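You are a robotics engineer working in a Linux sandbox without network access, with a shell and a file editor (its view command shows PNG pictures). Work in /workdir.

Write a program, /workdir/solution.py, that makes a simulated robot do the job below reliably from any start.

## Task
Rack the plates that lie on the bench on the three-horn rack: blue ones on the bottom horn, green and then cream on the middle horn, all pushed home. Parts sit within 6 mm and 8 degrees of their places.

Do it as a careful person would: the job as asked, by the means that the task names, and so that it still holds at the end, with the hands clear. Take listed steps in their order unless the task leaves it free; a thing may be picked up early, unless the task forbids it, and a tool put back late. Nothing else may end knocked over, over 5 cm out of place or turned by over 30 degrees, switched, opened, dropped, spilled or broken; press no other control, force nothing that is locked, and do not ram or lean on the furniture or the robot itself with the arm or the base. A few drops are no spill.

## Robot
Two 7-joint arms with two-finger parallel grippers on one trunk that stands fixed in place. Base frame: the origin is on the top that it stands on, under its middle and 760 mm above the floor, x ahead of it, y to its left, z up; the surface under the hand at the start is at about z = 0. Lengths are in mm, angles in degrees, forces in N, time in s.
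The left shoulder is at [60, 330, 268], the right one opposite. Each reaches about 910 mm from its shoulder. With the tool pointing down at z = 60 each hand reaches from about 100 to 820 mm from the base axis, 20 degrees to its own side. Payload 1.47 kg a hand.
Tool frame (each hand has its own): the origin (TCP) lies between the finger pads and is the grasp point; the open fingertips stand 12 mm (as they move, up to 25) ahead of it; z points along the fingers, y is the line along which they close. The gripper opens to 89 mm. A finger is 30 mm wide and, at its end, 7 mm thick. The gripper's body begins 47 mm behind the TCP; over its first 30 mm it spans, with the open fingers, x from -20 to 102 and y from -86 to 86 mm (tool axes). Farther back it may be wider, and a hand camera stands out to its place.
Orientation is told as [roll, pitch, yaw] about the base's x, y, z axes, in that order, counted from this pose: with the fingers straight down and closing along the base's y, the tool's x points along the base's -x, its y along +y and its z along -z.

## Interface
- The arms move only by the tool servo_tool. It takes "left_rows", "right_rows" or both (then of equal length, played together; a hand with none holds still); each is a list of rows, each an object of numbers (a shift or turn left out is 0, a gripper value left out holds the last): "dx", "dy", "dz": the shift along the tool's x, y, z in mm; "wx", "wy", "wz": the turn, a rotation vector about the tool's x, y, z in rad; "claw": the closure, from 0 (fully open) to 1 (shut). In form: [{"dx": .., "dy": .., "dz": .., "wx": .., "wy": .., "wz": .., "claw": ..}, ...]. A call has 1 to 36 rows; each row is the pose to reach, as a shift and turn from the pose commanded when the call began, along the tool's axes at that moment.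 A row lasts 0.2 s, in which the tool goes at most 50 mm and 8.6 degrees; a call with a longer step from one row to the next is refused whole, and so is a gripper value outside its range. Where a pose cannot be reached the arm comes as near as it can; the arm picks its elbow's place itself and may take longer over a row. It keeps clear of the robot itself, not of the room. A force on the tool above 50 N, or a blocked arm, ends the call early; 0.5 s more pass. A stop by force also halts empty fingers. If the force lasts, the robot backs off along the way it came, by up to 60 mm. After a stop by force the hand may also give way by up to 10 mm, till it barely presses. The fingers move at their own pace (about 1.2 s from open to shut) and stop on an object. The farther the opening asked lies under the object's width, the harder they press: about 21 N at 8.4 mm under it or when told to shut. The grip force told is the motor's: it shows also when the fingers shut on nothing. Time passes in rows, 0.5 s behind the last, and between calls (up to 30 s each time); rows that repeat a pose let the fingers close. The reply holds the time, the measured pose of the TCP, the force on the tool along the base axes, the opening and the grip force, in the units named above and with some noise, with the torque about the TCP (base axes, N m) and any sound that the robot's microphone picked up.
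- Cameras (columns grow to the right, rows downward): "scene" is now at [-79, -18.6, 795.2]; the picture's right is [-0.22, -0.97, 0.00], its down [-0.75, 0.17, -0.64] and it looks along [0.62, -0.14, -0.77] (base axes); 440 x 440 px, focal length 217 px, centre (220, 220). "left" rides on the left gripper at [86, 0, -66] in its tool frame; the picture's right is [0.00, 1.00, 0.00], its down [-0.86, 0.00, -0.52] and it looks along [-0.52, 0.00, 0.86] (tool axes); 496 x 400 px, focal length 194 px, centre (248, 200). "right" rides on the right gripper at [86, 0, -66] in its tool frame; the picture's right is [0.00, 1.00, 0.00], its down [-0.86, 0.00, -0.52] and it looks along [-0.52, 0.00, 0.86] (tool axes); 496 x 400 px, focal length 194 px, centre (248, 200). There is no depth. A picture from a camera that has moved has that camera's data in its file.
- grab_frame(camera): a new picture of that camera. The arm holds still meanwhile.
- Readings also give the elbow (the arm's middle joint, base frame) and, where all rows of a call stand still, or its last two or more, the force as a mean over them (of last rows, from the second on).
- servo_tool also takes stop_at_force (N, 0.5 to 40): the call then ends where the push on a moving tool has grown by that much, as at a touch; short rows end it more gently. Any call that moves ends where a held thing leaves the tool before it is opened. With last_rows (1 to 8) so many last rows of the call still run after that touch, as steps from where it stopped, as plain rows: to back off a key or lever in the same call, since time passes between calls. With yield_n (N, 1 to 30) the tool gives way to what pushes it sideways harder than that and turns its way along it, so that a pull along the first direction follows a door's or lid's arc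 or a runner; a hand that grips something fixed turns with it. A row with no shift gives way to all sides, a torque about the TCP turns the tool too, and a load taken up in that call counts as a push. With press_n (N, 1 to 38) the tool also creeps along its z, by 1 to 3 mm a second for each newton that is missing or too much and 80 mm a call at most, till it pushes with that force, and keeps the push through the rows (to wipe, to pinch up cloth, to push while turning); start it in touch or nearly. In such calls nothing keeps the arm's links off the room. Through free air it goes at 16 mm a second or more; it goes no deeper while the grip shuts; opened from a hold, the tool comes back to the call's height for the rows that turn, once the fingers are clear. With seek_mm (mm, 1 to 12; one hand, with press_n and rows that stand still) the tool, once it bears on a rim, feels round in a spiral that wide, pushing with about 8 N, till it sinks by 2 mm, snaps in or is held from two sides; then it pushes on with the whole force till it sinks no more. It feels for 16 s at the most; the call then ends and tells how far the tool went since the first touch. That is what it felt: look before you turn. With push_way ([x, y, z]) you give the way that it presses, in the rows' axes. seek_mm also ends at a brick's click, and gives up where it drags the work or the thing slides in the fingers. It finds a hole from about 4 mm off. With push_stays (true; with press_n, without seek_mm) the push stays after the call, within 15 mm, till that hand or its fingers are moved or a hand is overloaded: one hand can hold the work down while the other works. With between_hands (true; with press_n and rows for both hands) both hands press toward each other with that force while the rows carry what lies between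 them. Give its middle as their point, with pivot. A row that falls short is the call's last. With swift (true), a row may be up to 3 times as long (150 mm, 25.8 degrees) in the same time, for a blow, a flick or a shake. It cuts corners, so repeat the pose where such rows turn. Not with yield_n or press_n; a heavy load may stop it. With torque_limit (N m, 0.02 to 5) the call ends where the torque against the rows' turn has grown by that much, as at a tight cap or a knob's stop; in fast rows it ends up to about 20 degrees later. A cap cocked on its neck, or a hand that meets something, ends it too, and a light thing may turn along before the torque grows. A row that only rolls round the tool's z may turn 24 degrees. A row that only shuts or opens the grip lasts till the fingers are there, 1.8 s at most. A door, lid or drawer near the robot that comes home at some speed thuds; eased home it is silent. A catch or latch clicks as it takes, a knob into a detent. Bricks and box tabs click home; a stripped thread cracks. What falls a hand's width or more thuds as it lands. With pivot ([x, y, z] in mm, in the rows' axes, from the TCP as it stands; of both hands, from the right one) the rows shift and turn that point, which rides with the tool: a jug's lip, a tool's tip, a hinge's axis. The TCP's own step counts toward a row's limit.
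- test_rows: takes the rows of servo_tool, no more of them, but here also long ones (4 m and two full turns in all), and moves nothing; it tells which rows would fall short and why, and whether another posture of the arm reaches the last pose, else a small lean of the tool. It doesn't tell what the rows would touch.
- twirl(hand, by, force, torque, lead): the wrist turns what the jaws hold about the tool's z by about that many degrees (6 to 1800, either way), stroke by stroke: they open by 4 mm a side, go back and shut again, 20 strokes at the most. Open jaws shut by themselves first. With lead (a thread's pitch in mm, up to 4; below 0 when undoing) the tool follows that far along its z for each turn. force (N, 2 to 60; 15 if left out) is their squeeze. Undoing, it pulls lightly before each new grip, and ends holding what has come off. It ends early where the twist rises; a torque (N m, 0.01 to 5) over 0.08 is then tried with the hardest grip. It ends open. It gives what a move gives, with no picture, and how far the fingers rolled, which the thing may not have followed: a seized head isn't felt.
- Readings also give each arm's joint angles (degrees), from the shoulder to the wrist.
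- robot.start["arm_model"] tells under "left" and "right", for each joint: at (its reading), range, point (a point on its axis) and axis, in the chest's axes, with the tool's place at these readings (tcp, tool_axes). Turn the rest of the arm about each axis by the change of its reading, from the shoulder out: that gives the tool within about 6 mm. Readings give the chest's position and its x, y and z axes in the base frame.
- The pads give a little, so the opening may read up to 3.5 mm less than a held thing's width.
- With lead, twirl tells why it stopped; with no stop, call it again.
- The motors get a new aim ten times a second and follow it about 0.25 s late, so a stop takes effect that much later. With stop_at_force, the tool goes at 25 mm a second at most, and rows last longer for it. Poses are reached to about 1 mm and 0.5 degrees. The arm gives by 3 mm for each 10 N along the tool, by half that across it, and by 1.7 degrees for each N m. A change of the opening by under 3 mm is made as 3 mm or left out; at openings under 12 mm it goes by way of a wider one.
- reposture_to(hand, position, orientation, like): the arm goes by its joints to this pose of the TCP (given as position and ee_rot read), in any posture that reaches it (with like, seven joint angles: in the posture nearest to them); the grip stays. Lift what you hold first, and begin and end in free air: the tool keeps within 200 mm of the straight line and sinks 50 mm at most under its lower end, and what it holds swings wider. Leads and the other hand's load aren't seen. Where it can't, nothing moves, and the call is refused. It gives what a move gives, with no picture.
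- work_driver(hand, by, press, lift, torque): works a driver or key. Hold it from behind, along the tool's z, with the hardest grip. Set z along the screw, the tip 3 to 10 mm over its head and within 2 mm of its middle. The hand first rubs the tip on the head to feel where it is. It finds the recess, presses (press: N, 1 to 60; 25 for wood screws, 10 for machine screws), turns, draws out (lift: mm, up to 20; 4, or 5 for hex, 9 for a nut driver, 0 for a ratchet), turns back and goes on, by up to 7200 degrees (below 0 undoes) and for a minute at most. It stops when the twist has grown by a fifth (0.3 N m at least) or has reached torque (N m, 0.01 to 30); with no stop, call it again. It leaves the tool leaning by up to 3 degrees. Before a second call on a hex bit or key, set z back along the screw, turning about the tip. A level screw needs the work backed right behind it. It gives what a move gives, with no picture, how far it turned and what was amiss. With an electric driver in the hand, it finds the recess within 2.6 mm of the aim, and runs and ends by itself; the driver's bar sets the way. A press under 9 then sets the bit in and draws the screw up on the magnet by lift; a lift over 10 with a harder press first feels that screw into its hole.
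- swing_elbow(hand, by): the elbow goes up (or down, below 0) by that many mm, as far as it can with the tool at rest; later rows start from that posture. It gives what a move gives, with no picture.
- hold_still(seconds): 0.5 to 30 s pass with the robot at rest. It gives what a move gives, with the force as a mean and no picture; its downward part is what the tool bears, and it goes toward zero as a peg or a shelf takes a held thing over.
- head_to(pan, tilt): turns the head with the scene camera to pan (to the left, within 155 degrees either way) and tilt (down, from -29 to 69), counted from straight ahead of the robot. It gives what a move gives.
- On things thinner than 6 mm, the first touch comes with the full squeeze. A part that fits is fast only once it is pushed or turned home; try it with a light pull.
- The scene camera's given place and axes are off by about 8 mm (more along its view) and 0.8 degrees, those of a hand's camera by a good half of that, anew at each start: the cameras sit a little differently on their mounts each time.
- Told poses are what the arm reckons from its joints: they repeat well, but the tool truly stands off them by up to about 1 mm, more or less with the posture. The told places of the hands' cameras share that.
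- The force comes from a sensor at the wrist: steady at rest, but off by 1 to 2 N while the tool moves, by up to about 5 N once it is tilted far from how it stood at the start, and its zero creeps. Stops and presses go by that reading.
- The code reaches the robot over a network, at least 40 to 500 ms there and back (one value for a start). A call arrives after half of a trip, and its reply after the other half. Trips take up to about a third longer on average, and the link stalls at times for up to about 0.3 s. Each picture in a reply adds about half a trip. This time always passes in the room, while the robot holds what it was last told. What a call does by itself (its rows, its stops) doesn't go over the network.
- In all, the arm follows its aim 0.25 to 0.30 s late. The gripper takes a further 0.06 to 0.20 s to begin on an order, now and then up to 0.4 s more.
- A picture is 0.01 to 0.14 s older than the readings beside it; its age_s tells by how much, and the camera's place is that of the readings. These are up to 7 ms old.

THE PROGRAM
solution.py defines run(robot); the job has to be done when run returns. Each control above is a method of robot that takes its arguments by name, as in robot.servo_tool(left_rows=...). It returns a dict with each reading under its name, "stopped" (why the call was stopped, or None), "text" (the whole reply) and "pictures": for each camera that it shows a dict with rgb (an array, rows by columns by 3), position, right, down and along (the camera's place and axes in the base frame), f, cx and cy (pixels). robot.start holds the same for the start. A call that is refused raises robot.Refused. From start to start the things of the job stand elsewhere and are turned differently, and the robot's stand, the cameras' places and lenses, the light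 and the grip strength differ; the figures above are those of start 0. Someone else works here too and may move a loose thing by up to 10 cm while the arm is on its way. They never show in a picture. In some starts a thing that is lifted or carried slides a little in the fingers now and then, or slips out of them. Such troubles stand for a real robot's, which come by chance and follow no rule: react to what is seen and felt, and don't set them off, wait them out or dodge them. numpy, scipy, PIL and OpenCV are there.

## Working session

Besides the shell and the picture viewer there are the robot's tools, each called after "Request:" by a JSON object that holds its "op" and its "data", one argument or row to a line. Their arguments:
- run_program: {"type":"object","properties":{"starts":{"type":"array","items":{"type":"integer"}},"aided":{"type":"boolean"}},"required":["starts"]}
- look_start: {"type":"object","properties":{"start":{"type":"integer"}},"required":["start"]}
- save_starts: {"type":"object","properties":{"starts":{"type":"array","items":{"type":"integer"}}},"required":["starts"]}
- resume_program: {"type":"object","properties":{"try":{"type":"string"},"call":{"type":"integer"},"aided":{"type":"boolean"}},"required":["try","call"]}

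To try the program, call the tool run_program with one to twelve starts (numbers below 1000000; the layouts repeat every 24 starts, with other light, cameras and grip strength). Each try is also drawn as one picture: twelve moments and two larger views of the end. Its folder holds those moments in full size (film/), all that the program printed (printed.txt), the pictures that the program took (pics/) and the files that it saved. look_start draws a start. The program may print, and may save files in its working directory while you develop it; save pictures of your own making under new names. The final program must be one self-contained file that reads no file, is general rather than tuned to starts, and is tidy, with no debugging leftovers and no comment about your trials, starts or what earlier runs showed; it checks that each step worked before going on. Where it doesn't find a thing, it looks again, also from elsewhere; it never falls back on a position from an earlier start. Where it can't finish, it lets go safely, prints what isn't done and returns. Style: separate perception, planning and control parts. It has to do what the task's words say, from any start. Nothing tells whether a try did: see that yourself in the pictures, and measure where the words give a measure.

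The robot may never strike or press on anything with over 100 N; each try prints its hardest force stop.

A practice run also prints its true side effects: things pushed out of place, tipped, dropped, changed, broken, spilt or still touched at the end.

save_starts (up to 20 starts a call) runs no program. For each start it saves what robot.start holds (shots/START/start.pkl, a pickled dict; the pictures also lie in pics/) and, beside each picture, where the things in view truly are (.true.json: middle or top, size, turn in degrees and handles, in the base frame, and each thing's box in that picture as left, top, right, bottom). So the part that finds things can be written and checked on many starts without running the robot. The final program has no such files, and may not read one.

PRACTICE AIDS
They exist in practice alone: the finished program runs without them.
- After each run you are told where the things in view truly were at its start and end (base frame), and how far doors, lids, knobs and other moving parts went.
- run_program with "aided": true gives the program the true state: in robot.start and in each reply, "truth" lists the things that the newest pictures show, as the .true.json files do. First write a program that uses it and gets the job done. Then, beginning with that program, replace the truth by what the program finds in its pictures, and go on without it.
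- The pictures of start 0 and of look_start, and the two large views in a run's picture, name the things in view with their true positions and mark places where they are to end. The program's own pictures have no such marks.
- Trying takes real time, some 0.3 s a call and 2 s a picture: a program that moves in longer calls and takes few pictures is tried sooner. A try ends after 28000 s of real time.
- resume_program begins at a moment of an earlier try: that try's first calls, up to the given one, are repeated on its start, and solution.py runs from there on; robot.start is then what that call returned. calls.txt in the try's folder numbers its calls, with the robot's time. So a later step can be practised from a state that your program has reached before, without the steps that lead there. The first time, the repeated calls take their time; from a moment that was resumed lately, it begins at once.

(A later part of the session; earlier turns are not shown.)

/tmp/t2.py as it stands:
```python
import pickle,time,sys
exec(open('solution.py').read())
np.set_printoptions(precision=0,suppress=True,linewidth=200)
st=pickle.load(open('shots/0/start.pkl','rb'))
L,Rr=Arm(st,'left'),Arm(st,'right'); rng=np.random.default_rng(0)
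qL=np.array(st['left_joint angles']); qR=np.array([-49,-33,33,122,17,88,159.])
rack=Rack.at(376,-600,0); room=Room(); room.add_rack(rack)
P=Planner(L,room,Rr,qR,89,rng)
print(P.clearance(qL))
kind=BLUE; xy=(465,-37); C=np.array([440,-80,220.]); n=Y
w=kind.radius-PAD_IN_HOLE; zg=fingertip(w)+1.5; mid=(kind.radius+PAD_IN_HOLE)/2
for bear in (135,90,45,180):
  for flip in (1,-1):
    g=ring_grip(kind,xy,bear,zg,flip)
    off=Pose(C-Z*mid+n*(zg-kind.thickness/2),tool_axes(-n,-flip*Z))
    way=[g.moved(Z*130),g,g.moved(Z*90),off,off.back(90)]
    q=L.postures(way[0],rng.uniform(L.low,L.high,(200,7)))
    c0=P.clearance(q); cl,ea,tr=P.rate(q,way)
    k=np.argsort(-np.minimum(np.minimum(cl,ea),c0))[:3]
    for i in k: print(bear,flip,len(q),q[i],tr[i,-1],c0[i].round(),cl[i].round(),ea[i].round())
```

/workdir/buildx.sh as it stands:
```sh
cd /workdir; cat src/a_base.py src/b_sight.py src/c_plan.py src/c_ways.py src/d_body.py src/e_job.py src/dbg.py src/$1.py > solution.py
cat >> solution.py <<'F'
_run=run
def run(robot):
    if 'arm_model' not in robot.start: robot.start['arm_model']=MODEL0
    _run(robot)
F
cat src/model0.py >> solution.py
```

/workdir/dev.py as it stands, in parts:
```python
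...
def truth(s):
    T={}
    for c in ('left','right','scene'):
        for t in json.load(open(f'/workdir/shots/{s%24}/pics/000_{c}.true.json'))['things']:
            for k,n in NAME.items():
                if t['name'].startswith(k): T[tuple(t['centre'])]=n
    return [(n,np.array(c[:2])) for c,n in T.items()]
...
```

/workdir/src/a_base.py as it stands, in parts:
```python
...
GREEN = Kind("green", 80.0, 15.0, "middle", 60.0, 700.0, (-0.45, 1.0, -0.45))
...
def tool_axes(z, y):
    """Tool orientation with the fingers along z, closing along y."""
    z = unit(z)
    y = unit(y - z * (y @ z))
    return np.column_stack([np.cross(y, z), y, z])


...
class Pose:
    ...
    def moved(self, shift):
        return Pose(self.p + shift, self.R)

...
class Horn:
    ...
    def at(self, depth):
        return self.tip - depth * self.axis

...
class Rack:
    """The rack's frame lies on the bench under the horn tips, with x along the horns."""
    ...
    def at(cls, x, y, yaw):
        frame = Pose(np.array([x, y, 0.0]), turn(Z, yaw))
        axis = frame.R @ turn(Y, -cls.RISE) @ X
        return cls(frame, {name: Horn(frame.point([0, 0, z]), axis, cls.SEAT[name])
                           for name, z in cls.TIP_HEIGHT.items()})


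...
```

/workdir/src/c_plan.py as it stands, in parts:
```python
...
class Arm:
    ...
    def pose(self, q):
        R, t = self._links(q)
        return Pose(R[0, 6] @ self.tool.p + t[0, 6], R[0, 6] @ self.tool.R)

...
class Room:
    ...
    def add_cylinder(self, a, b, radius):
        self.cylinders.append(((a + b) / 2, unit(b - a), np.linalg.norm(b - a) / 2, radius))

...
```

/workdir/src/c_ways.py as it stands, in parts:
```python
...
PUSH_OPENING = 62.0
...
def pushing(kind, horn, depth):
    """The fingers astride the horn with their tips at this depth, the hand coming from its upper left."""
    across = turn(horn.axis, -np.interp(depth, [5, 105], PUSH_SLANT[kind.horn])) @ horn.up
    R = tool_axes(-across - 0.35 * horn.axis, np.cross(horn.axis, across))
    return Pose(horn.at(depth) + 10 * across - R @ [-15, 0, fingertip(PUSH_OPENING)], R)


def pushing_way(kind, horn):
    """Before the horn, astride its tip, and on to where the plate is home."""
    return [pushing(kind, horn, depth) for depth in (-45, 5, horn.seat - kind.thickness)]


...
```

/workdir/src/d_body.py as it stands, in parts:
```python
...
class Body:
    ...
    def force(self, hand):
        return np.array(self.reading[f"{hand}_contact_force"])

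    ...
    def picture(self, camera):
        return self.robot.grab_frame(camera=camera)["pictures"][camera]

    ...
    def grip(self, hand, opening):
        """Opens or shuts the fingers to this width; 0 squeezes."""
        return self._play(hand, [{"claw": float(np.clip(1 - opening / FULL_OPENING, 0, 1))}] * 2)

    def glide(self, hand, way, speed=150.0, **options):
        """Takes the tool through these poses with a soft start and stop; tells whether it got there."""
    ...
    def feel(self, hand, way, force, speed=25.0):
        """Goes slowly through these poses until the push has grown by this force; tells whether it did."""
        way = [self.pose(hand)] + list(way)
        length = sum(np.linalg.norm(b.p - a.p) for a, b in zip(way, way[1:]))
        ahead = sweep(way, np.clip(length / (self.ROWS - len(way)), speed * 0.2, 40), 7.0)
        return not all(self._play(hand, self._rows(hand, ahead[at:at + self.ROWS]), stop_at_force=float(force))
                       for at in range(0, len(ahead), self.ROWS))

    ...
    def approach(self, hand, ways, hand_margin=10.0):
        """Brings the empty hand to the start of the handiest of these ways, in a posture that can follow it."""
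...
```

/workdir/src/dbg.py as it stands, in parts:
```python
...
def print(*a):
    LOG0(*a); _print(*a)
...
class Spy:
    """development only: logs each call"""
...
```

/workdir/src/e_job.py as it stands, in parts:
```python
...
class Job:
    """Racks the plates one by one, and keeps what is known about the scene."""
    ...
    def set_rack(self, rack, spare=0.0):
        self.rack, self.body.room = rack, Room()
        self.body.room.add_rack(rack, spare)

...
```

```bash
cd /workdir && cat src/dbg.py src/x_aided.py src/x_exp.py; cat dev.py t2.py
```

```text
np.set_printoptions(precision=1,suppress=True,linewidth=220)
_F=open('calls.log','w')
def LOG(*a): LOG0(*a)
_print=print
def print(*a):
    LOG0(*a); _print(*a)
def LOG0(*a): _print(*a,file=_F,flush=True)
class Spy:
    """development only: logs each call"""
    def __init__(s,robot,quiet=False):
        s.r=robot; s.start=robot.start; s.Refused=robot.Refused; s.n=0; s.truth=robot.start.get('truth'); s.quiet=quiet
    def __getattr__(s,name):
        f=getattr(s.r,name)
        def call(**kw):
            try: r=f(**kw)
            except s.Refused as e:
                LOG('  REFUSED',name,e); raise
            s.n+=1
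            if r.get('truth'): s.truth=r['truth']
            hs=[h for h in('left','right') if kw.get('hand')==h or h+'_rows' in kw] or (['left','right'] if name=='hold_still' else [])
            opt={k:v for k,v in kw.items() if k in('stop_at_force','press_n','yield_n','camera')}
            if name=='hold_still': hs=['right']
            if not hs: LOG(f'  #{s.n} {name} {opt}')
            for k in hs:
                LOG(f"  #{s.n} {name[:5]}{len(kw.get(k+'_rows',[])) or ''} {k[0]} t{r['time_s']} p{r[k+'_position']} e{np.round(r[k+'_ee_rot'],1).tolist()} F{r[k+'_contact_force']} T{r[k+'_torque']} g{r[k+'_finger_gap']}/{r[k+'_grip_force']} q{np.round(r[k+'_joint angles']).astype(int).tolist()} {opt or ''} {'STOP '+r['stopped'][11:75] if r['stopped'] else ''}".replace(', ',','))
            extra=[l for l in r['text'].split('\n') if 'joints allow' not in l and l!='taken' and 'changed by as much as was asked' not in l and not l.startswith(('left_','right_','chest','head','time_s','truth'))]
            if extra: LOG('     !',extra)
            return r
        return call
    def near(s,p):
        x=min(s.truth,key=lambda x:np.linalg.norm(np.array(x['centre'])-p)); LOG('   truth',x['name'][:8],x['centre'],'tilt',x['tilt'],'yaw',x['yaw']); return x
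import pickle
class AJob(Job):
    def __init__(s,robot):
        super().__init__(robot); s.r=robot; s.log=[]
    def view(s,camera):
        v=super().view(camera); s.tag=getattr(s,'tag','')
        s.log.append(dict(n=s.r.n,cam=camera,tag=s.tag,truth=s.r.truth,mount=s.mounts[camera].copy(),pose={h:(s.body.pose(h).p,s.body.pose(h).R) for h in OTHER}))
        pickle.dump(s.log,open('log.pkl','wb')); return v
    def find_rack(s):
        T=s.r.truth; rx=np.mean([t['centre'][0] for t in T if t['name'].startswith('two')]); rx=376+50*round((rx-466)/50)
        s.tag='head'
        for pan,tilt in((-110,25),(-60,25)): s.body.turn_head(pan,tilt); s.view('scene')
        Y_=[t['centre'][0] for t in s.r.truth if t['name'].startswith('five')]
        if Y_: rx=Y_[0]+143
        s.set_rack(Rack.at(rx,-600,0),10); s.tag='cal'
    def measure_rack(s):
        print('@@ mounts',s.mounts['left'].round(2).tolist(),s.mounts['right'].round(2).tolist())
        s.tag='rack'
        s.views_from('right',rack_sightings(s.rack))
        s.set_rack(s.rack); s.tag='work'
    def true_plate(s,p): return min((t for t in s.r.truth if 'plate' in t['name']),key=lambda t:np.linalg.norm(np.array(t['centre'])-p))
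    def offset_of(s,plate,hand):
        o=super().offset_of(plate,hand); t=s.true_plate(plate.centre); print('@@ hover',hand,plate.kind.name,plate.xy,'offset',o[:2],'err',(plate.centre+o-t['centre'])[:2]); return o
    def plate_in_hand(s,kind):
        s.tag='band '+kind.name; s.body.rest(); s.view('right'); s.tag='work'; P=s.body.pose('right'); t=s.true_plate(P.p); held=(np.array(t['centre'])-P.p)@P.R
        n=pinch(kind,np.zeros(3),X); print('@@ held',kind.name,held,'slip',(held-(-n.p)@n.R)@n.R.T,'tilt',t['tilt'],'yaw',t['yaw']); return held
    def note_push(s,kind,horn,short):
        s.tag='push'; s.view('right'); s.tag='work'; t=s.true_plate(horn.at(horn.seat-kind.thickness)); print('@@ push',kind.name,'short',np.array(short[1:]),t['centre'],t['tilt'],t['yaw'],'F',s.body.force('right'))
def run(robot):
    job=AJob(Spy(robot))
    try: job.work()
    except Setback as e: print('@@ SETBACK',e)
    for i in range(12): print('.')
def run(robot):
    r=Spy(robot); job=Job(r); b=job.body; job.set_rack(Rack.at(426,-600,0)); horn=job.rack.horns['middle']; kind=GREEN
    home=pushing(kind,horn,158-60)
    def show(tag):
        b.picture('right'); t=sorted([t for t in r.truth if t['name'].startswith('one-k') and t['centre'][2]>100],key=lambda t:t['centre'][0])
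        print('@@',tag,'%.1f'%((b.pose('right').p-home.p)@horn.axis),b.force('right'),(b.reading['stopped'] or '')[30:90],[(x['centre'][0],x['centre'][2],x['tilt'],x['yaw']) for x in t])
    show('start')
    for k in range(14):
        b.feel("right", [home.moved(-14 * horn.axis)], 26, 8); show(k)
        b.glide('right',[home.moved(8*horn.axis)],30)
import json,glob,pickle,time,cv2,numpy as np
np.set_printoptions(precision=2,suppress=True,linewidth=200)
def load(*parts):
    g={'__name__':'sol'}
    import sys,types
    m=types.ModuleType('sol'); sys.modules['sol']=m
    exec(compile(''.join(open(f'/workdir/src/{p}.py').read() for p in parts),'sol','exec'),m.__dict__); return m
def pic(f):
    c=json.load(open(f.replace('.png','.json'))); c['rgb']=cv2.imread(f)[:,:,::-1]; return c
NAME={'two':'blue','one-k':'green','half':'cream'}
def truth(s):
    T={}
    for c in ('left','right','scene'):
        for t in json.load(open(f'/workdir/shots/{s%24}/pics/000_{c}.true.json'))['things']:
            for k,n in NAME.items():
                if t['name'].startswith(k): T[tuple(t['centre'])]=n
    return [(n,np.array(c[:2])) for c,n in T.items()]
SHIFT={5:-50,8:-50,16:-50,10:50}
from dev import *
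m=load('a_base','b_sight','c_plan','c_ways')
import sys
Q=lambda q:np.round(q).astype(int).tolist()
V=sys.argv[1]=='v'
for s in map(int,sys.argv[1+V:]):
    st=pickle.load(open(f'shots/{s}/start.pkl','rb')); A={h:m.Arm(st,h) for h in('left','right')}; q={h:np.array(st[h+'_joint angles']) for h in A}
    rack=m.Rack.at(376+SHIFT.get(s,0),-600,0); room=m.Room(); room.add_rack(rack); rng=np.random.default_rng(0)
    def go(h,ways,op=89,tag=''):
        o='left' if h=='right' else 'right'; t0=time.time()
        P=m.Planner(A[h],room,A[o],q[o],op,rng,-10 if tag=='hang' else -1e3 if tag=='push' else 10); c=P.choose(ways,q[h])
        if c is None: print(s,tag,h,'NONE',f'{time.time()-t0:.1f}s'); return
        way,path=c; tr,ease=A[h].follow(path[-1][None],[way[0]]+m.sweep(way,35,9)); g=P._gaps(tr[0])
        if g[:,:21].min()<20 or ease[0]<17 or V: print(s,tag,h,[i for i,w in enumerate(ways) if w is way],len(path),Q(path[-1]),'->',Q(tr[0,-1]),f'ease {ease[0]:.0f} links {g[:,:21].min():.0f} hand {g[:,21:-4].min():.0f} cost {P.rate(path[-1][None],way)[0]:.0f} {time.time()-t0:.1f}s')
        q[h]=tr[0,-1]; return way
    for h in A: go(h,[[m.LOOKOUT[h]]],tag='look')
    for h in A: go(h,[m.CALIBRATION_POSES[h]+[m.LOOKOUT[h]]],tag='cal')
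    for p in m.rack_sightings(rack): go('right',[[p]],tag='sight')
    go('right',[[m.LOOKOUT['right']]])
    plates=[m.Plate({k.name:k for k in m.KINDS}[n],xy.astype(float)) for n,xy in truth(s)]
    plates.sort(key=lambda p:(m.KINDS.index(p.kind),np.linalg.norm(p.xy-A['left'].shoulder[:2])))
    sh=np.array([A[h].shoulder for h in A])
    while plates:
        p=plates.pop(0); k=p.kind; horn=rack.horns[k.horn]
        lw=lambda:[m.lifting_way(p,b,f) for b in m.free_bearings(p,plates,room) for f in(1,-1) if np.linalg.norm(m.ring_grip(p,b,f).p[:2]-sh[0,:2])<700]
        if np.linalg.norm(p.xy-sh[0,:2])>k.reach or not lw() or not go('left',[w[:-1] for w in lw()],m.ring_opening(k),f'pick {k.name} {p.xy}'):
            t0=time.time(); tr=m.sliding_track(p,plates,room,sh); V and print('   track',*tr,f'{time.time()-t0:.1f}s')
            go('right',[m.sliding_way(tr,sh[1],rack,shy,f) for f in(1,-1) for shy in (0,.25,.45)],0,'slide'); p.xy=tr[-1]; go('right',[[m.LOOKOUT['right']]])
            go('left',[w[:-1] for w in lw()],m.ring_opening(k),f'pick {k.name} {p.xy}')
        go('right',[m.hanging_way(k,horn)],50,'hang'); room.add_cylinder(horn.at(15),horn.at(horn.seat),k.radius); go('right',[m.pushing_way(k,horn)+m.pushing_way(k,horn)[1::-1]],62,'push'); go('left',[[m.LOOKOUT['left']]])
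        horn.seat-=k.thickness
        room=m.Room(); room.add_rack(rack)
        go('right',[[m.LOOKOUT['right']]])
```

```bash
cd /workdir && ls runs | tail -8 && grep -nE '#(77[0-9]|78[0-9]|79[0-5]) ' runs/019_start34/calls.log | cut -c1-260; ls runs/020*; grep '@@' runs/020*/calls.log | cut -c1-250
```

```text
015_start24
016_start24
017_start24
017_start34
018_start24
019_start24
019_start34
020_start34
822:  #770 grab_frame {'camera': 'right'}
824:  #771 servo5 r t1485.5 p[441.6,-594.2,454.6] e[4.0,-44.8,-92.8] F[-0.6,1.4,-11.8] T[-0.32,-0.02,0.05] g14.8/28.0 q[-54,-21,30,112,-32,67,-105]  
825:  #772 hold_ r t1486.7 p[441.9,-594.2,454.6] e[4.0,-44.8,-92.8] F[-0.6,1.5,-11.6] T[-0.3,-0.02,0.05] g14.8/28.4 q[-54,-21,30,112,-32,67,-105]  
826:  #773 grab_frame {'camera': 'right'}
828:  #774 servo3 r t1488.2 p[436.3,-593.7,454.3] e[4.3,-45.1,-93.0] F[-0.3,1.4,-11.6] T[-0.27,0.0,0.02] g14.8/27.3 q[-54,-22,29,114,-32,66,-105]  
829:  #775 servo19 r t1492.6 p[390.4,-594.6,451.8] e[4.2,-45.1,-92.9] F[-0.4,1.3,-11.5] T[-0.27,0.0,0.03] g14.8/27.7 q[-51,-31,23,122,-29,64,-110] {'stop_at_force': 8.0} 
830:  #776 servo2 r t1494.0 p[390.5,-594.5,453.1] e[4.2,-45.1,-93.0] F[-0.7,1.4,-1.8] T[-0.34,-0.07,0.07] g30.8/0.0 q[-51,-31,23,121,-29,64,-110]  
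831:  #777 servo10 r t1496.7 p[457.9,-537.5,512.9] e[4.2,-45.1,-93.0] F[-1.0,1.7,-2.1] T[-0.42,-0.1,0.11] g30.8/0.1 q[-53,-19,37,99,-32,80,-104]  
832:  #778 servo2 r t1498.3 p[457.6,-537.6,512.8] e[4.2,-45.1,-93.0] F[-0.7,1.9,-2.0] T[-0.42,-0.06,0.06] g61.9/0.2 q[-53,-19,37,99,-32,80,-104]  
833:  #779 repos r t1499.9 p[495.5,-509.8,461.7] e[15.9,-42.7,-113.0] F[-0.2,1.6,-1.7] T[-0.36,0.0,0.02] g61.9/0.1 q[-34,-8,30,99,-41,86,-76]  
834:  #780 repos r t1501.2 p[536.4,-463.5,406.8] e[29.4,-41.8,-132.4] F[-0.3,1.7,-2.0] T[-0.4,-0.01,0.04] g61.9/0.0 q[-30,2,37,98,-50,91,-48]  
835:  #781 repos r t1502.7 p[517.3,-525.2,405.3] e[47.6,-27.7,-169.0] F[-0.7,1.9,-2.7] T[-0.5,0.02,0.14] g61.9/0.0 q[-10,4,11,96,-52,94,-19]  
836:  #782 repos r t1504.1 p[491.0,-579.9,411.0] e[58.5,-7.1,163.7] F[-0.5,2.3,-2.7] T[-0.52,0.1,0.16] g61.9/0.1 q[1,6,-7,96,-56,96,10]  
837:  #783 servo1 r t1504.9 p[492.4,-578.2,410.1] e[58.8,-7.3,163.5] F[0.2,1.9,-2.8] T[-0.49,0.16,0.07] g61.9/0.1 q[1,7,-7,95,-56,97,10]  
838:  #784 servo11 r t1507.8 p[440.3,-579.2,407.1] e[58.7,-7.3,163.5] F[-0.6,2.3,-2.8] T[-0.52,0.09,0.18] g61.9/0.1 q[1,-3,-7,107,-56,96,11] {'stop_at_force': 10.0} 
839:  #785 servo13 r t1511.1 p[361.0,-578.2,405.8] e[58.8,-7.1,164.1] F[6.6,1.4,0.1] T[-0.54,0.17,0.27] g62.3/1.1 q[1,-19,-6,123,-58,96,12]  
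840:  #786 servo17 r t1513.6 p[391.1,-557.7,416.2] e[56.5,0.5,172.5] F[-0.5,2.0,-2.8] T[-0.51,0.03,0.1] g62.3/0.0 q[3,-24,-5,125,-58,88,13] {'stop_at_force': 26.0} STOP row 10 (right hand): the force on the tool passed its limit at 1
842:  #787 servo34 r t1520.1 p[356.5,-566.5,412.1] e[59.0,-5.6,167.1] F[-0.3,2.1,-3.1] T[-0.56,0.1,0.13] g60.0/0.0 q[1,-23,-4,126,-59,95,11] {'stop_at_force': 26.0} STOP row 30 (right hand): the force on the tool changed by as much as
844:  #788 servo18 r t1523.8 p[352.1,-567.8,410.8] e[59.4,-6.6,166.8] F[-0.8,2.1,-2.9] T[-0.53,0.06,0.19] g60.0/0.0 q[0,-23,-4,126,-59,95,11] {'stop_at_force': 26.0} STOP row 15 (right hand): the force on the tool changed by as much as
846:  #789 servo15 r t1526.9 p[351.5,-568.7,410.0] e[59.5,-6.5,166.6] F[1.1,1.4,-2.0] T[-0.48,0.13,0.15] g60.4/0.7 q[0,-23,-4,126,-59,95,11] {'stop_at_force': 26.0} STOP row 12 (right hand): the force on the tool changed by as much as
848:  #790 grab_frame {'camera': 'right'}
850:  #791 servo9 r t1529.5 p[491.0,-579.6,410.0] e[58.5,-7.4,163.3] F[-0.4,1.8,-3.1] T[-0.52,0.12,0.14] g60.0/0.0 q[-1,7,-5,95,-56,97,10]  
852:  #792 repos l t1531.3 p[449.5,87.8,249.3] e[51.8,-3.2,159.1] F[0.6,-3.4,0.2] T[0.35,0.07,-0.23] g78.7/0.1 q[-8,4,18,119,50,79,-30]  
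854:  #793 repos l t1533.1 p[510.1,230.7,419.9] e[0.2,13.0,-179.9] F[0.3,-0.5,0.5] T[0.1,0.08,-0.01] g78.7/0.0 q[-16,-14,25,102,4,78,9]  
856:  #794 repos r t1534.6 p[479.9,-520.9,407.6] e[27.9,-5.4,174.0] F[-0.4,1.3,-1.4] T[-0.29,0.0,0.05] g60.0/0.1 q[-31,-3,21,95,-27,91,-6]  
858:  #795 repos r t1536.3 p[514.0,-428.9,427.9] e[10.4,5.3,-174.4] F[-0.9,0.5,-0.3] T[-0.08,-0.12,0.01] g60.0/0.1 q[-66,-12,50,94,1,85,-20]  
calls.log
calls.txt
film
film.png
pics
printed.txt
solution.py
@@ start 12.7 [6.6 1.4 0.1]  [(278.0, 385.0, 87, 90.0), (293.0, 385.0, 87, -70.0), (308.0, 386.0, 87, 86.0), (334.0, 388.0, 87, 86.0)]
@@ 0 28.8 [-0.6  2.  -2.9] : the force on the tool passed its limit at 127 N (the readi [(282.0, 385.0, 87, 95.0), (314.0, 387.0, 87, 83.0), (330.0, 387.0, 87, 93.0), (347.0, 388.0, 87, 93.0)]
@@ 1 1.9 [ 1.7  2.1 -2.8] : the force on the tool changed by as much as was asked; the [(278.0, 384.0, 87, 91.0), (293.0, 385.0, 87, 82.0), (308.0, 386.0, 87, 89.0), (323.0, 387.0, 87, 89.0)]
@@ 2 2.0 [ 1.7  1.5 -3.7] : the force on the tool changed by as much as was asked; the [(278.0, 384.0, 87, 91.0), (293.0, 385.0, 87, 82.0), (308.0, 386.0, 87, 90.0), (323.0, 387.0, 87, 90.0)]
@@ 3 1.7 [ 1.7  1.4 -3.8] : the force on the tool changed by as much as was asked; the [(278.0, 384.0, 87, 91.0), (293.0, 385.0, 87, 82.0), (308.0, 386.0, 87, 90.0), (323.0, 387.0, 87, 90.0)]
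@@ 4 1.9 [ 2.2  2.2 -2.8] : the force on the tool changed by as much as was asked; the [(278.0, 384.0, 87, 91.0), (293.0, 385.0, 87, 82.0), (308.0, 386.0, 87, 90.0), (323.0, 387.0, 87, 90.0)]
@@ 5 2.0 [ 1.6  0.4 -2.9] : the force on the tool changed by as much as was asked; the [(278.0, 384.0, 87, 91.0), (293.0, 385.0, 87, 82.0), (308.0, 386.0, 87, 90.0), (323.0, 387.0, 87, 90.0)]
@@ 6 1.7 [ 1.4  1.3 -2.8] : the force on the tool changed by as much as was asked; the [(278.0, 384.0, 87, 91.0), (293.0, 385.0, 87, 82.0), (308.0, 386.0, 87, 90.0), (323.0, 387.0, 87, 90.0)]
@@ 7 1.7 [ 1.3  1.2 -3.3] : the force on the tool changed by as much as was asked; the [(278.0, 384.0, 87, 91.0), (293.0, 385.0, 87, 82.0), (308.0, 386.0, 87, 90.0), (323.0, 387.0, 87, 90.0)]
@@ 8 1.9 [ 2.1  1.8 -2.6] : the force on the tool changed by as much as was asked; the [(278.0, 384.0, 87, 91.0), (293.0, 385.0, 87, 82.0), (308.0, 386.0, 87, 90.0), (323.0, 387.0, 87, 90.0)]
@@ 9 1.9 [ 1.6  0.7 -3. ] : the force on the tool changed by as much as was asked; the [(278.0, 384.0, 87, 91.0), (293.0, 385.0, 87, 82.0), (308.0, 386.0, 87, 90.0), (323.0, 387.0, 87, 90.0)]
@@ 10 1.6 [ 1.1  1.7 -2.2] : the force on the tool changed by as much as was asked; the [(278.0, 384.0, 87, 91.0), (293.0, 385.0, 87, 81.0), (308.0, 386.0, 87, 89.0), (323.0, 387.0, 87, 89.0)]
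@@ 11 1.6 [ 1.6  0.5 -2.9] : the force on the tool changed by as much as was asked; the [(278.0, 385.0, 87, 91.0), (293.0, 385.0, 87, 79.0), (308.0, 386.0, 87, 88.0), (323.0, 387.0, 87, 89.0)]
@@ 12 2.1 [ 2.   0.3 -3.5] : the force on the tool changed by as much as was asked; the [(278.0, 385.0, 87, 91.0), (293.0, 385.0, 87, 79.0), (308.0, 386.0, 87, 88.0), (323.0, 387.0, 87, 89.0)]
@@ 13 2.3 [ 1.1  1.5 -3.9] : the force on the tool changed by as much as was asked; the [(278.0, 385.0, 87, 91.0), (293.0, 385.0, 87, 79.0), (308.0, 386.0, 87, 88.0), (323.0, 387.0, 87, 89.0)]
```

```bash
cd /workdir && grep -E '@@ push' runs/019_start34/calls.log runs/019_start24/calls.log | cut -c1-200; grep -B6 '@@ push' runs/019_start24/calls.log | grep -E 'servo|@@' | cut -c1-230 | head -70
```

```text
runs/019_start34/calls.log:@@ push blue short [1.8 1.6] [306.0, -600.0, 146.0] 87 77.0 F [ 1.7  0.9 -2.1]
runs/019_start34/calls.log:@@ push blue short [1.6 1.4] [325.0, -600.0, 147.0] 87 89.0 F [ 2.   0.5 -2.5]
runs/019_start34/calls.log:@@ push blue short [1.7 1.5] [344.0, -600.0, 148.0] 87 88.0 F [ 0.7  0.4 -2.7]
runs/019_start34/calls.log:@@ push green short [1.2 1.1] [278.0, -600.0, 385.0] 87 90.0 F [ 1.4  1.  -2.4]
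runs/019_start34/calls.log:@@ push green short [1.4 1.1] [293.0, -600.0, 385.0] 87 -70.0 F [ 2.8 -0.1 -3.5]
runs/019_start34/calls.log:@@ push green short [1.2 1. ] [308.0, -600.0, 386.0] 87 86.0 F [ 1.7  1.1 -3.5]
runs/019_start34/calls.log:@@ push green short [43.3  8.6  4.1  3.5] [325.0, -600.0, 387.0] 87 91.0 F [ 1.1  1.4 -2. ]
runs/019_start34/calls.log:@@ push cream short [2.2 2. ] [338.0, -600.0, 388.0] 87 52.0 F [ 2.8  0.  -2.3]
runs/019_start34/calls.log:@@ push cream short [2.9 1.9] [350.0, -600.0, 388.0] 87 90.0 F [ 3.1 -0.4 -2.5]
runs/019_start34/calls.log:@@ push cream short [2.9 2.2] [362.0, -600.0, 389.0] 87 89.0 F [ 2.7  0.1 -2.6]
runs/019_start34/calls.log:@@ push cream short [2.5 1.8] [375.0, -600.0, 390.0] 87 88.0 F [ 2.4  0.1 -2.6]
runs/019_start24/calls.log:@@ push blue short [1.2 1. ] [256.0, -600.0, 146.0] 87 86.0 F [ 0.5  0.1 -1.1]
runs/019_start24/calls.log:@@ push blue short [1.  0.8] [275.0, -600.0, 147.0] 87 89.0 F [ 0.9 -0.1 -1.1]
runs/019_start24/calls.log:@@ push blue short [1.3 1.1] [294.0, -600.0, 148.0] 87 89.0 F [ 1.1 -0.7 -2.2]
runs/019_start24/calls.log:@@ push green short [1.  0.8] [228.0, -600.0, 385.0] 87 88.0 F [ 2.  -0.7 -1.6]
runs/019_start24/calls.log:@@ push green short [0.9 0.7] [243.0, -600.0, 385.0] 87 84.0 F [ 1.4 -0.7 -0.8]
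runs/019_start24/calls.log:@@ push green short [0.9 0.9] [258.0, -600.0, 386.0] 87 86.0 F [ 1.5 -0.8 -1.2]
runs/019_start24/calls.log:@@ push green short [1.1 0.9] [272.0, -600.0, 387.0] 87 85.0 F [ 2.4 -1.  -0.9]
runs/019_start24/calls.log:@@ push cream short [1.  0.7] [286.0, -600.0, 388.0] 87 67.0 F [ 3.  -1.1 -1. ]
runs/019_start24/calls.log:@@ push cream short [0.9 0.7] [299.0, -600.0, 388.0] 87 87.0 F [ 2.7 -1.  -0.8]
runs/019_start24/calls.log:@@ push cream short [0.9 0.6] [311.0, -600.0, 389.0] 87 -83.0 F [ 3.5 -0.9 -0.9]
runs/019_start24/calls.log:@@ push cream short [1.  0.8] [324.0, -600.0, 390.0] 87 89.0 F [ 3.6 -1.1 -1.1]
  #114 servo1 r t160.9 p[440.8,-581.5,173.3] e[52.7,-9.3,164.8] F[-0.6,0.3,-1.0] T[-0.15,-0.01,0.08] g61.6/0.1 q[0,10,-11,125,-54,71,30]  
  #115 servo10 r t163.5 p[391.1,-580.1,171.0] e[53.1,-8.8,164.8] F[0.2,0.3,-0.6] T[-0.12,0.04,-0.01] g61.6/0.1 q[0,2,-12,136,-58,69,33] {'stop_at_force': 10.0} 
  #116 servo15 r t167.1 p[300.5,-583.4,174.5] e[38.2,-11.7,168.7] F[11.7,2.8,3.8] T[-0.06,-0.04,0.19] g62.8/2.2 q[-6,-20,-18,150,-53,64,16]  
  #117 servo20 r t171.2 p[284.1,-583.6,172.3] e[37.6,-10.6,169.6] F[1.3,1.2,-1.3] T[-0.09,0.03,0.05] g61.6/0.0 q[-7,-24,-19,154,-55,63,15] {'stop_at_force': 26.0} STOP row 18 (right hand): the force on the tool changed by as much 
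  #118 servo10 r t173.9 p[283.9,-584.2,172.5] e[37.8,-10.5,169.7] F[0.5,0.1,-1.1] T[-0.12,0.0,0.05] g61.6/0.1 q[-7,-24,-19,154,-55,63,15] {'stop_at_force': 26.0} STOP row 10 (right hand): the force on the tool changed by as much a
@@ push blue short [1.2 1. ] [256.0, -600.0, 146.0] 87 86.0 F [ 0.5  0.1 -1.1]
  #290 servo21 r t498.1 p[302.9,-582.9,174.0] e[39.4,-10.6,169.1] F[1.2,0.9,-1.1] T[-0.13,0.04,0.06] g61.6/0.1 q[-6,-20,-17,151,-54,63,18] {'stop_at_force': 26.0} STOP row 19 (right hand): the force on the tool changed by as much 
  #291 servo10 r t500.8 p[302.7,-583.2,174.2] e[39.4,-10.1,169.5] F[0.9,-0.1,-1.1] T[-0.09,0.01,0.0] g62.0/0.1 q[-7,-20,-17,152,-55,62,18] {'stop_at_force': 26.0} STOP row 10 (right hand): the force on the tool changed by as much 
@@ push blue short [1.  0.8] [275.0, -600.0, 147.0] 87 89.0 F [ 0.9 -0.1 -1.1]
  #553 servo20 r t979.5 p[322.2,-582.2,173.1] e[42.3,-9.9,168.5] F[1.6,-0.4,-2.1] T[-0.12,-0.01,0.03] g61.6/0.0 q[-14,-15,-7,149,-54,62,20] {'stop_at_force': 26.0} STOP row 19 (right hand): the force on the tool changed by as much
  #554 servo10 r t982.2 p[322.0,-582.3,173.1] e[42.3,-9.6,168.8] F[1.1,-0.7,-2.2] T[-0.18,0.08,-0.03] g62.0/0.0 q[-14,-16,-8,149,-54,61,20] {'stop_at_force': 26.0} STOP row 10 (right hand): the force on the tool changed by as much
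@@ push blue short [1.3 1.1] [294.0, -600.0, 148.0] 87 89.0 F [ 1.1 -0.7 -2.2]
  #601 servo18 r t1072.6 p[254.4,-576.9,402.0] e[58.8,-6.2,165.1] F[1.2,-0.2,-1.6] T[-0.21,0.0,0.05] g61.6/0.0 q[-34,-45,16,143,-49,80,-3] {'stop_at_force': 26.0} STOP row 16 (right hand): the force on the tool changed by as much 
  #602 servo10 r t1074.8 p[254.2,-576.9,402.1] e[58.7,-5.9,165.6] F[2.0,-0.7,-1.6] T[-0.23,0.0,0.03] g61.6/0.0 q[-34,-46,15,143,-49,80,-3] {'stop_at_force': 26.0} STOP row 8 (right hand): the force on the tool changed by as much a
@@ push green short [1.  0.8] [228.0, -600.0, 385.0] 87 88.0 F [ 2.  -0.7 -1.6]
  #646 servo18 r t1162.7 p[269.2,-577.1,403.4] e[58.4,-6.3,165.2] F[1.4,-0.7,-1.4] T[-0.13,-0.02,0.06] g61.6/0.0 q[-37,-42,18,141,-47,79,-3] {'stop_at_force': 26.0} STOP row 16 (right hand): the force on the tool changed by as muc
  #647 servo10 r t1165.2 p[269.0,-576.9,403.4] e[58.4,-5.9,165.9] F[1.4,-0.7,-0.8] T[-0.17,-0.01,0.03] g61.6/0.0 q[-36,-43,17,141,-48,79,-3] {'stop_at_force': 26.0} STOP row 9 (right hand): the force on the tool changed by as much
@@ push green short [0.9 0.7] [243.0, -600.0, 385.0] 87 84.0 F [ 1.4 -0.7 -0.8]
  #721 servo18 r t1308.8 p[284.2,-577.6,404.6] e[58.7,-6.0,165.5] F[1.7,-0.8,-1.5] T[-0.22,-0.02,0.01] g61.6/0.1 q[-30,-38,15,138,-50,82,1] {'stop_at_force': 26.0} STOP row 17 (right hand): the force on the tool changed by as much
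  #722 servo10 r t1311.2 p[284.2,-577.8,404.6] e[58.7,-5.9,165.7] F[1.5,-0.8,-1.2] T[-0.24,-0.01,0.03] g61.6/0.1 q[-30,-39,14,138,-51,82,1] {'stop_at_force': 26.0} STOP row 9 (right hand): the force on the tool changed by as much 
@@ push green short [0.9 0.9] [258.0, -600.0, 386.0] 87 86.0 F [ 1.5 -0.8 -1.2]
  #836 servo18 r t1553.6 p[299.4,-576.7,404.6] e[58.6,-6.2,165.4] F[2.1,-0.6,-1.0] T[-0.2,-0.03,0.02] g61.6/0.1 q[-36,-36,19,136,-49,81,1] {'stop_at_force': 26.0} STOP row 17 (right hand): the force on the tool changed by as much 
  #837 servo10 r t1556.0 p[299.2,-577.0,404.9] e[58.7,-5.8,165.8] F[2.4,-1.0,-0.9] T[-0.19,0.01,0.05] g61.6/0.3 q[-35,-36,19,136,-49,80,1] {'stop_at_force': 26.0} STOP row 9 (right hand): the force on the tool changed by as much a
@@ push green short [1.1 0.9] [272.0, -600.0, 387.0] 87 85.0 F [ 2.4 -1.  -0.9]
  #883 servo16 r t1644.8 p[311.8,-578.2,404.1] e[58.7,-6.1,165.4] F[2.9,-0.9,-1.2] T[-0.25,-0.04,0.1] g62.4/0.0 q[-37,-34,21,134,-48,80,1] {'stop_at_force': 26.0} STOP row 15 (right hand): the force on the tool changed by as much 
  #884 servo10 r t1647.0 p[311.6,-578.3,404.0] e[58.6,-5.7,166.0] F[3.0,-1.1,-1.0] T[-0.27,-0.05,0.13] g62.4/0.0 q[-37,-34,20,135,-48,80,1] {'stop_at_force': 26.0} STOP row 8 (right hand): the force on the tool changed by as much 
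@@ push cream short [1.  0.7] [286.0, -600.0, 388.0] 87 67.0 F [ 3.  -1.1 -1. ]
  #942 servo16 r t1764.2 p[324.2,-577.8,405.6] e[58.5,-6.1,165.4] F[2.4,-1.3,-0.8] T[-0.18,-0.06,0.05] g62.4/0.0 q[-36,-31,21,132,-49,82,2] {'stop_at_force': 26.0} STOP row 15 (right hand): the force on the tool changed by as much
  #943 servo10 r t1766.6 p[324.0,-577.8,405.5] e[58.6,-5.8,165.9] F[2.7,-1.0,-0.8] T[-0.2,-0.05,0.08] g62.0/0.0 q[-36,-31,20,132,-49,81,2] {'stop_at_force': 26.0} STOP row 9 (right hand): the force on the tool changed by as much a
@@ push cream short [0.9 0.7] [299.0, -600.0, 388.0] 87 87.0 F [ 2.7 -1.  -0.8]
  #1058 servo17 r t2036.9 p[336.6,-578.5,406.6] e[58.5,-6.3,165.1] F[2.7,-0.3,-0.5] T[-0.22,-0.02,0.1] g62.4/0.1 q[-43,-30,27,130,-47,80,2] {'stop_at_force': 26.0} STOP row 14 (right hand): the force on the tool changed by as much
  #1059 servo10 r t2039.2 p[336.4,-578.7,406.4] e[58.5,-5.9,165.8] F[3.5,-0.9,-0.9] T[-0.24,-0.03,0.08] g62.4/0.1 q[-43,-30,26,130,-47,79,1] {'stop_at_force': 26.0} STOP row 9 (right hand): the force on the tool changed by as much
@@ push cream short [0.9 0.6] [311.0, -600.0, 389.0] 87 -83.0 F [ 3.5 -0.9 -0.9]
  #1121 servo16 r t2174.8 p[349.3,-577.9,406.9] e[58.6,-6.2,165.2] F[3.6,-0.3,-0.6] T[-0.22,0.03,0.02] g62.4/0.1 q[-38,-26,24,127,-49,83,4] {'stop_at_force': 26.0} STOP row 15 (right hand): the force on the tool changed by as much
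  #1122 servo10 r t2177.1 p[349.1,-578.1,406.8] e[58.6,-5.8,165.9] F[3.6,-1.1,-1.1] T[-0.22,0.02,0.05] g62.4/0.1 q[-38,-27,24,128,-49,82,4] {'stop_at_force': 26.0} STOP row 9 (right hand): the force on the tool changed by as much 
@@ push cream short [1.  0.8] [324.0, -600.0, 390.0] 87 89.0 F [ 3.6 -1.1 -1.1]
```

```bash
cd /workdir && cat > src/x_exp.py <<'E'
def run(robot):
    r=Spy(robot); job=Job(r); b=job.body; job.set_rack(Rack.at(426,-600,0)); horn=job.rack.horns['middle']; kind=GREEN
    home=pushing(kind,horn,158-60)
    def show(tag):
        b.picture('right'); t=sorted([t for t in r.truth if t['name'].startswith('one-k') and t['centre'][2]>100],key=lambda t:t['centre'][0])
        print('@@',tag,'%.1f'%((b.pose('right').p-home.p)@horn.axis),b.force('right'),(b.reading['stopped'] or '')[30:90],[(x['centre'][0],x['tilt'],x['yaw']) for x in t])
    show('start')
    for k in range(8):
        b.glide('right',[home.moved(((b.pose('right').p-home.p)@horn.axis-(2.5 if k<4 else 1.5))*horn.axis)],8); show(k)
E
sh buildx.sh x_exp
```

```text
(no output)
```

Request:
{"op": "resume_program", "data": {
  "try": "019_start34",
  "call": 785,
  "aided": true
}}

```text
start 34: the program ran to its end; ended at 1528 s after 17 calls; force stops 1, the hardest at 163 N; side effects: none; picture: runs/021_start34/film.png
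truly, at the start (base frame, mm): two-kilo weight plate middle [506.0, -31.0, 10.0], turned 93.0 degrees; two-kilo weight plate middle [519.0, -489.0, 10.0], turned 99.0 degrees; two-kilo weight plate middle [524.0, -256.0, 10.0], turned 87.0 degrees; one-kilo weight plate middle [509.0, 181.0, 8.0], turned 88.0 degrees; one-kilo weight plate middle [728.0, 208.0, 8.0], turned 112.0 degrees; one-kilo weight plate middle [751.0, -186.0, 8.0], turned 89.0 degrees; one-kilo weight plate middle [732.0, -548.0, 8.0], turned 96.0 degrees; half-kilo weight plate middle [529.0, -696.0, 6.0], turned 95.0 degrees; half-kilo weight plate middle [719.0, -14.0, 6.0], turned 83.0 degrees; half-kilo weight plate middle [717.0, -356.0, 6.0], turned 93.0 degrees; half-kilo weight plate middle [745.0, -736.0, 6.0], turned 83.0 degrees; one-and-a-half-kilo weight plate middle [279.0, -600.0, 600.0], turned 92.0 degrees; one-and-a-half-kilo weight plate middle [298.0, -600.0, 601.0], turned 95.0 degrees
truly, at the end (base frame, mm): two-kilo weight plate middle [306.0, -600.0, 146.0], turned 77.0 degrees; two-kilo weight plate middle [344.0, -600.0, 148.0], turned 88.0 degrees; two-kilo weight plate middle [325.0, -600.0, 147.0], turned 88.0 degrees; one-kilo weight plate middle [283.0, -600.0, 385.0], turned 94.0 degrees; one-kilo weight plate middle [299.0, -600.0, 386.0], turned 71.0 degrees; one-kilo weight plate middle [336.0, -600.0, 388.0], turned 91.0 degrees; one-kilo weight plate middle [354.0, -600.0, 389.0], turned 91.0 degrees; half-kilo weight plate middle [529.0, -696.0, 6.0], turned 95.0 degrees; half-kilo weight plate middle [719.0, -14.0, 6.0], turned 83.0 degrees; half-kilo weight plate middle [717.0, -356.0, 6.0], turned 93.0 degrees; half-kilo weight plate middle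 [745.0, -736.0, 6.0], turned 83.0 degrees; one-and-a-half-kilo weight plate middle [298.0, -600.0, 601.0], turned 95.0 degrees; one-and-a-half-kilo weight plate middle [279.0, -600.0, 600.0], turned 92.0 degrees; five-kilo weight plate middle [283.0, -600.0, 145.0], turned 92.0 degrees
@@ start 12.7 [6.6 1.4 0.1]  [(278.0, 87, 90.0), (293.0, 87, -70.0), (308.0, 87, 86.0), (334.0, 87, 86.0)]
@@ 0 11.7 [6.4 3.  2.2]  [(278.0, 87, 90.0), (293.0, 87, -70.0), (308.0, 87, 86.0), (333.0, 87, 85.0)]
@@ 1 9.6 [8.8 0.8 4.5]  [(278.0, 87, 90.0), (293.0, 87, -70.0), (308.0, 87, 86.0), (330.0, 87, 86.0)]
@@ 2 7.1 [7.9 3.3 3.1]  [(278.0, 87, 90.0), (293.0, 87, -70.0), (308.0, 87, 86.0), (328.0, 87, 86.0)]
@@ 3 4.2 [ 0.8  2.1 -1.5]  the held thing left the tool; the commanded pose is now the [(278.0, 87, 90.0), (293.0, 87, -70.0), (308.0, 87, 86.0), (325.0, 87, 86.0)]
@@ 4 4.2 [ 2.5  2.6 -2.3]  [(278.0, 87, 90.0), (293.0, 87, -70.0), (308.0, 87, 86.0), (325.0, 87, 86.0)]
@@ 5 3.1 [ 4.   3.1 -2.5]  [(278.0, 87, 90.0), (293.0, 87, -70.0), (308.0, 87, 86.0), (324.0, 87, 86.0)]
@@ 6 40.1 [ 2.9  0.8 -2.8]  the force on the tool passed its limit at 163 N (the readin [(283.0, 87, 94.0), (299.0, 87, 72.0), (336.0, 87, 91.0), (354.0, 87, 91.0)]
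@@ 7 40.8 [ 0.1  1.9 -2.8]  [(283.0, 87, 94.0), (299.0, 87, 71.0), (336.0, 87, 91.0), (354.0, 87, 91.0)]
```

```bash
cd /workdir && grep -A1 'passed its limit' runs/021_start34/calls.log | cut -c1-900; tail -5 runs/021_start34/calls.txt | cut -c1-400; cat > src/x_exp.py <<'E'
def run(robot):
    r=Spy(robot); job=Job(r); b=job.body; job.set_rack(Rack.at(426,-600,0)); horn=job.rack.horns['middle']; kind=GREEN
    home=pushing(kind,horn,158-60)
    def show(tag):
        b.picture('right'); t=sorted([t for t in r.truth if t['name'].startswith('one-k') and t['centre'][2]>100],key=lambda t:t['centre'][0])
        print('@@',tag,'%.1f'%((b.pose('right').p-home.p)@horn.axis),b.force('right'),(b.reading['stopped'] or '')[30:90],[(x['centre'][0],x['tilt'],x['yaw']) for x in t])
    show('start')
    print(r.truth[0])
    before,astride,_=pushing_way(kind,horn)
    b.glide('right',[astride,before],100); b.grip('right',0)
    R=tool_axes(-Y-0.3*X,X)
    at=lambda d,out: Pose(horn.at(d)+(80+out)*Y-25*R[:,2],R)
    b.approach('right',[[at(120,50),at(120,-5)]],hand_margin=-np.inf)
    for d in (120,135,150):
        b.glide('right',[at(d,20)],50); b.feel('right',[at(d,-10)],8,8); show(d); b.glide('right',[at(d,20)],50)
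    b.glide('right',[at(120,70)],50); b.grip('right',PUSH_OPENING)
    b.room.add_cylinder(horn.at(15),horn.at(120),80)
    b.approach('right',[pushing_way(kind,horn)],hand_margin=-np.inf)
    b.glide('right',[astride,home.moved(12*horn.axis)],40); show('near')
    for k in range(3):
        b.feel("right", [home.moved(-14 * horn.axis)], 14, 8); show(k)
E
sh buildx.sh x_exp
```

```text
  #14 servo3 r t1522.8 p[387.8,-564.5,416.2] e[57.9,-3.6,168.8] F[2.9,0.8,-2.8] T[-0.46,0.23,-0.1] g62.7/0.1 q[2,-19,-5,122,-58,92,12]  STOP row 3 (right hand): the force on the tool passed its limit at 16
     ! ['stops so far: 1, the hardest at 163 N', 'stopped in row 3 (right hand): the force on the tool passed its limit at 163 N (the readings are from after the stop); the commanded pose is now the measured one']
  #15 grab_frame {'camera': 'right'}
@@ 6 40.1 [ 2.9  0.8 -2.8]  the force on the tool passed its limit at 163 N (the readin [(283.0, 87, 94.0), (299.0, 87, 72.0), (336.0, 87, 91.0), (354.0, 87, 91.0)]
  #16 servo22 r t1528.1 p[389.1,-576.0,406.1] e[58.3,-6.7,164.3] F[0.1,1.9,-2.8] T[-0.51,0.14,0.09] g61.9/0.0 q[0,-14,-6,118,-57,95,12]  
798 1521.4 s grab_frame
799 1522.8 s servo_tool
800 1523.0 s grab_frame
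801 1528.1 s servo_tool
802 1528.2 s grab_frame
```

Request:
{"op": "resume_program", "data": {
  "try": "019_start34",
  "call": 785,
  "aided": true
}}

```text
start 34: the program ran to its end; ended at 1561 s after 29 calls; force stops 1, the hardest at 169 N; side effects: plate green is still touched; picture: runs/022_start34/film.png
truly, at the start (base frame, mm): two-kilo weight plate middle [506.0, -31.0, 10.0], turned 93.0 degrees; two-kilo weight plate middle [519.0, -489.0, 10.0], turned 99.0 degrees; two-kilo weight plate middle [524.0, -256.0, 10.0], turned 87.0 degrees; one-kilo weight plate middle [509.0, 181.0, 8.0], turned 88.0 degrees; one-kilo weight plate middle [728.0, 208.0, 8.0], turned 112.0 degrees; one-kilo weight plate middle [751.0, -186.0, 8.0], turned 89.0 degrees; one-kilo weight plate middle [732.0, -548.0, 8.0], turned 96.0 degrees; half-kilo weight plate middle [529.0, -696.0, 6.0], turned 95.0 degrees; half-kilo weight plate middle [719.0, -14.0, 6.0], turned 83.0 degrees; half-kilo weight plate middle [717.0, -356.0, 6.0], turned 93.0 degrees; half-kilo weight plate middle [745.0, -736.0, 6.0], turned 83.0 degrees; one-and-a-half-kilo weight plate middle [279.0, -600.0, 600.0], turned 92.0 degrees; one-and-a-half-kilo weight plate middle [298.0, -600.0, 601.0], turned 95.0 degrees
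truly, at the end (base frame, mm): two-kilo weight plate middle [306.0, -600.0, 146.0], turned 77.0 degrees; two-kilo weight plate middle [344.0, -600.0, 148.0], turned 88.0 degrees; two-kilo weight plate middle [325.0, -600.0, 147.0], turned 88.0 degrees; one-kilo weight plate middle [278.0, -600.0, 385.0], turned 91.0 degrees; one-kilo weight plate middle [293.0, -600.0, 385.0], turned 87.0 degrees; one-kilo weight plate middle [308.0, -600.0, 386.0], turned 90.0 degrees; one-kilo weight plate middle [323.0, -600.0, 387.0], turned 91.0 degrees; half-kilo weight plate middle [529.0, -696.0, 6.0], turned 95.0 degrees; half-kilo weight plate middle [719.0, -14.0, 6.0], turned 83.0 degrees; half-kilo weight plate middle [717.0, -356.0, 6.0], turned 93.0 degrees; half-kilo weight plate middle [745.0, -736.0, 6.0], turned 83.0 degrees; one-and-a-half-kilo weight plate middle [298.0, -600.0, 601.0], turned 95.0 degrees; one-and-a-half-kilo weight plate middle [279.0, -600.0, 600.0], turned 92.0 degrees; five-kilo weight plate middle [283.0, -600.0, 145.0], turned 92.0 degrees
@@ start 12.7 [6.6 1.4 0.1]  [(278.0, 87, 90.0), (293.0, 87, -70.0), (308.0, 87, 86.0), (334.0, 87, 86.0)]
{'name': 'two-kilo weight plate', 'centre': [306.0, -600.0, 146.0], 'size': [190.0, 190.0, 19.0], 'yaw': 77.0, 'tilt': 87, 'foot_top_z': [32.0, 260.0]}
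solution.py:891: UserWarning: Gimbal lock detected. Setting third angle to zero since it is not possible to uniquely determine all angles.
  if self._repose(hand, path) and np.isfinite(planner.rate(self.joints(hand)[None], way, slack=7)[0]):
@@ 120 -29.8 [-0.2  2.9 -4.1] : the force on the tool passed its limit at 169 N (the readi [(279.0, 87, 88.0), (315.0, 87, 82.0), (336.0, 87, 86.0), (366.0, 86, 92.0)]
@@ 135 -50.4 [ 0.   4.1 -5.4] : the force on the tool changed by as much as was asked; the [(279.0, 87, 88.0), (315.0, 87, 82.0), (336.0, 87, 86.0), (365.0, 87, 92.0)]
@@ 150 -65.4 [-1.   4.8 -4.1] : the force on the tool changed by as much as was asked; the [(279.0, 87, 89.0), (315.0, 87, 82.0), (336.0, 87, 86.0), (365.0, 87, 92.0)]
@@ near 17.9 [12.4  1.7 -2.9]  [(279.0, 87, 89.0), (309.0, 87, 87.0), (324.0, 87, 90.0), (339.0, 87, 91.0)]
@@ 0 2.0 [ 1.7  1.7 -3. ] : the force on the tool changed by as much as was asked; the [(278.0, 87, 90.0), (293.0, 87, 87.0), (308.0, 87, 90.0), (323.0, 87, 90.0)]
@@ 1 2.0 [ 1.8  1.1 -2.9]  the force on the tool changed by as much as was asked; the  [(278.0, 87, 91.0), (293.0, 87, 87.0), (308.0, 87, 90.0), (323.0, 87, 91.0)]
@@ 2 2.2 [ 1.1  0.9 -3.7]  the force on the tool changed by as much as was asked; the  [(278.0, 87, 91.0), (293.0, 87, 87.0), (308.0, 87, 90.0), (323.0, 87, 91.0)]
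```

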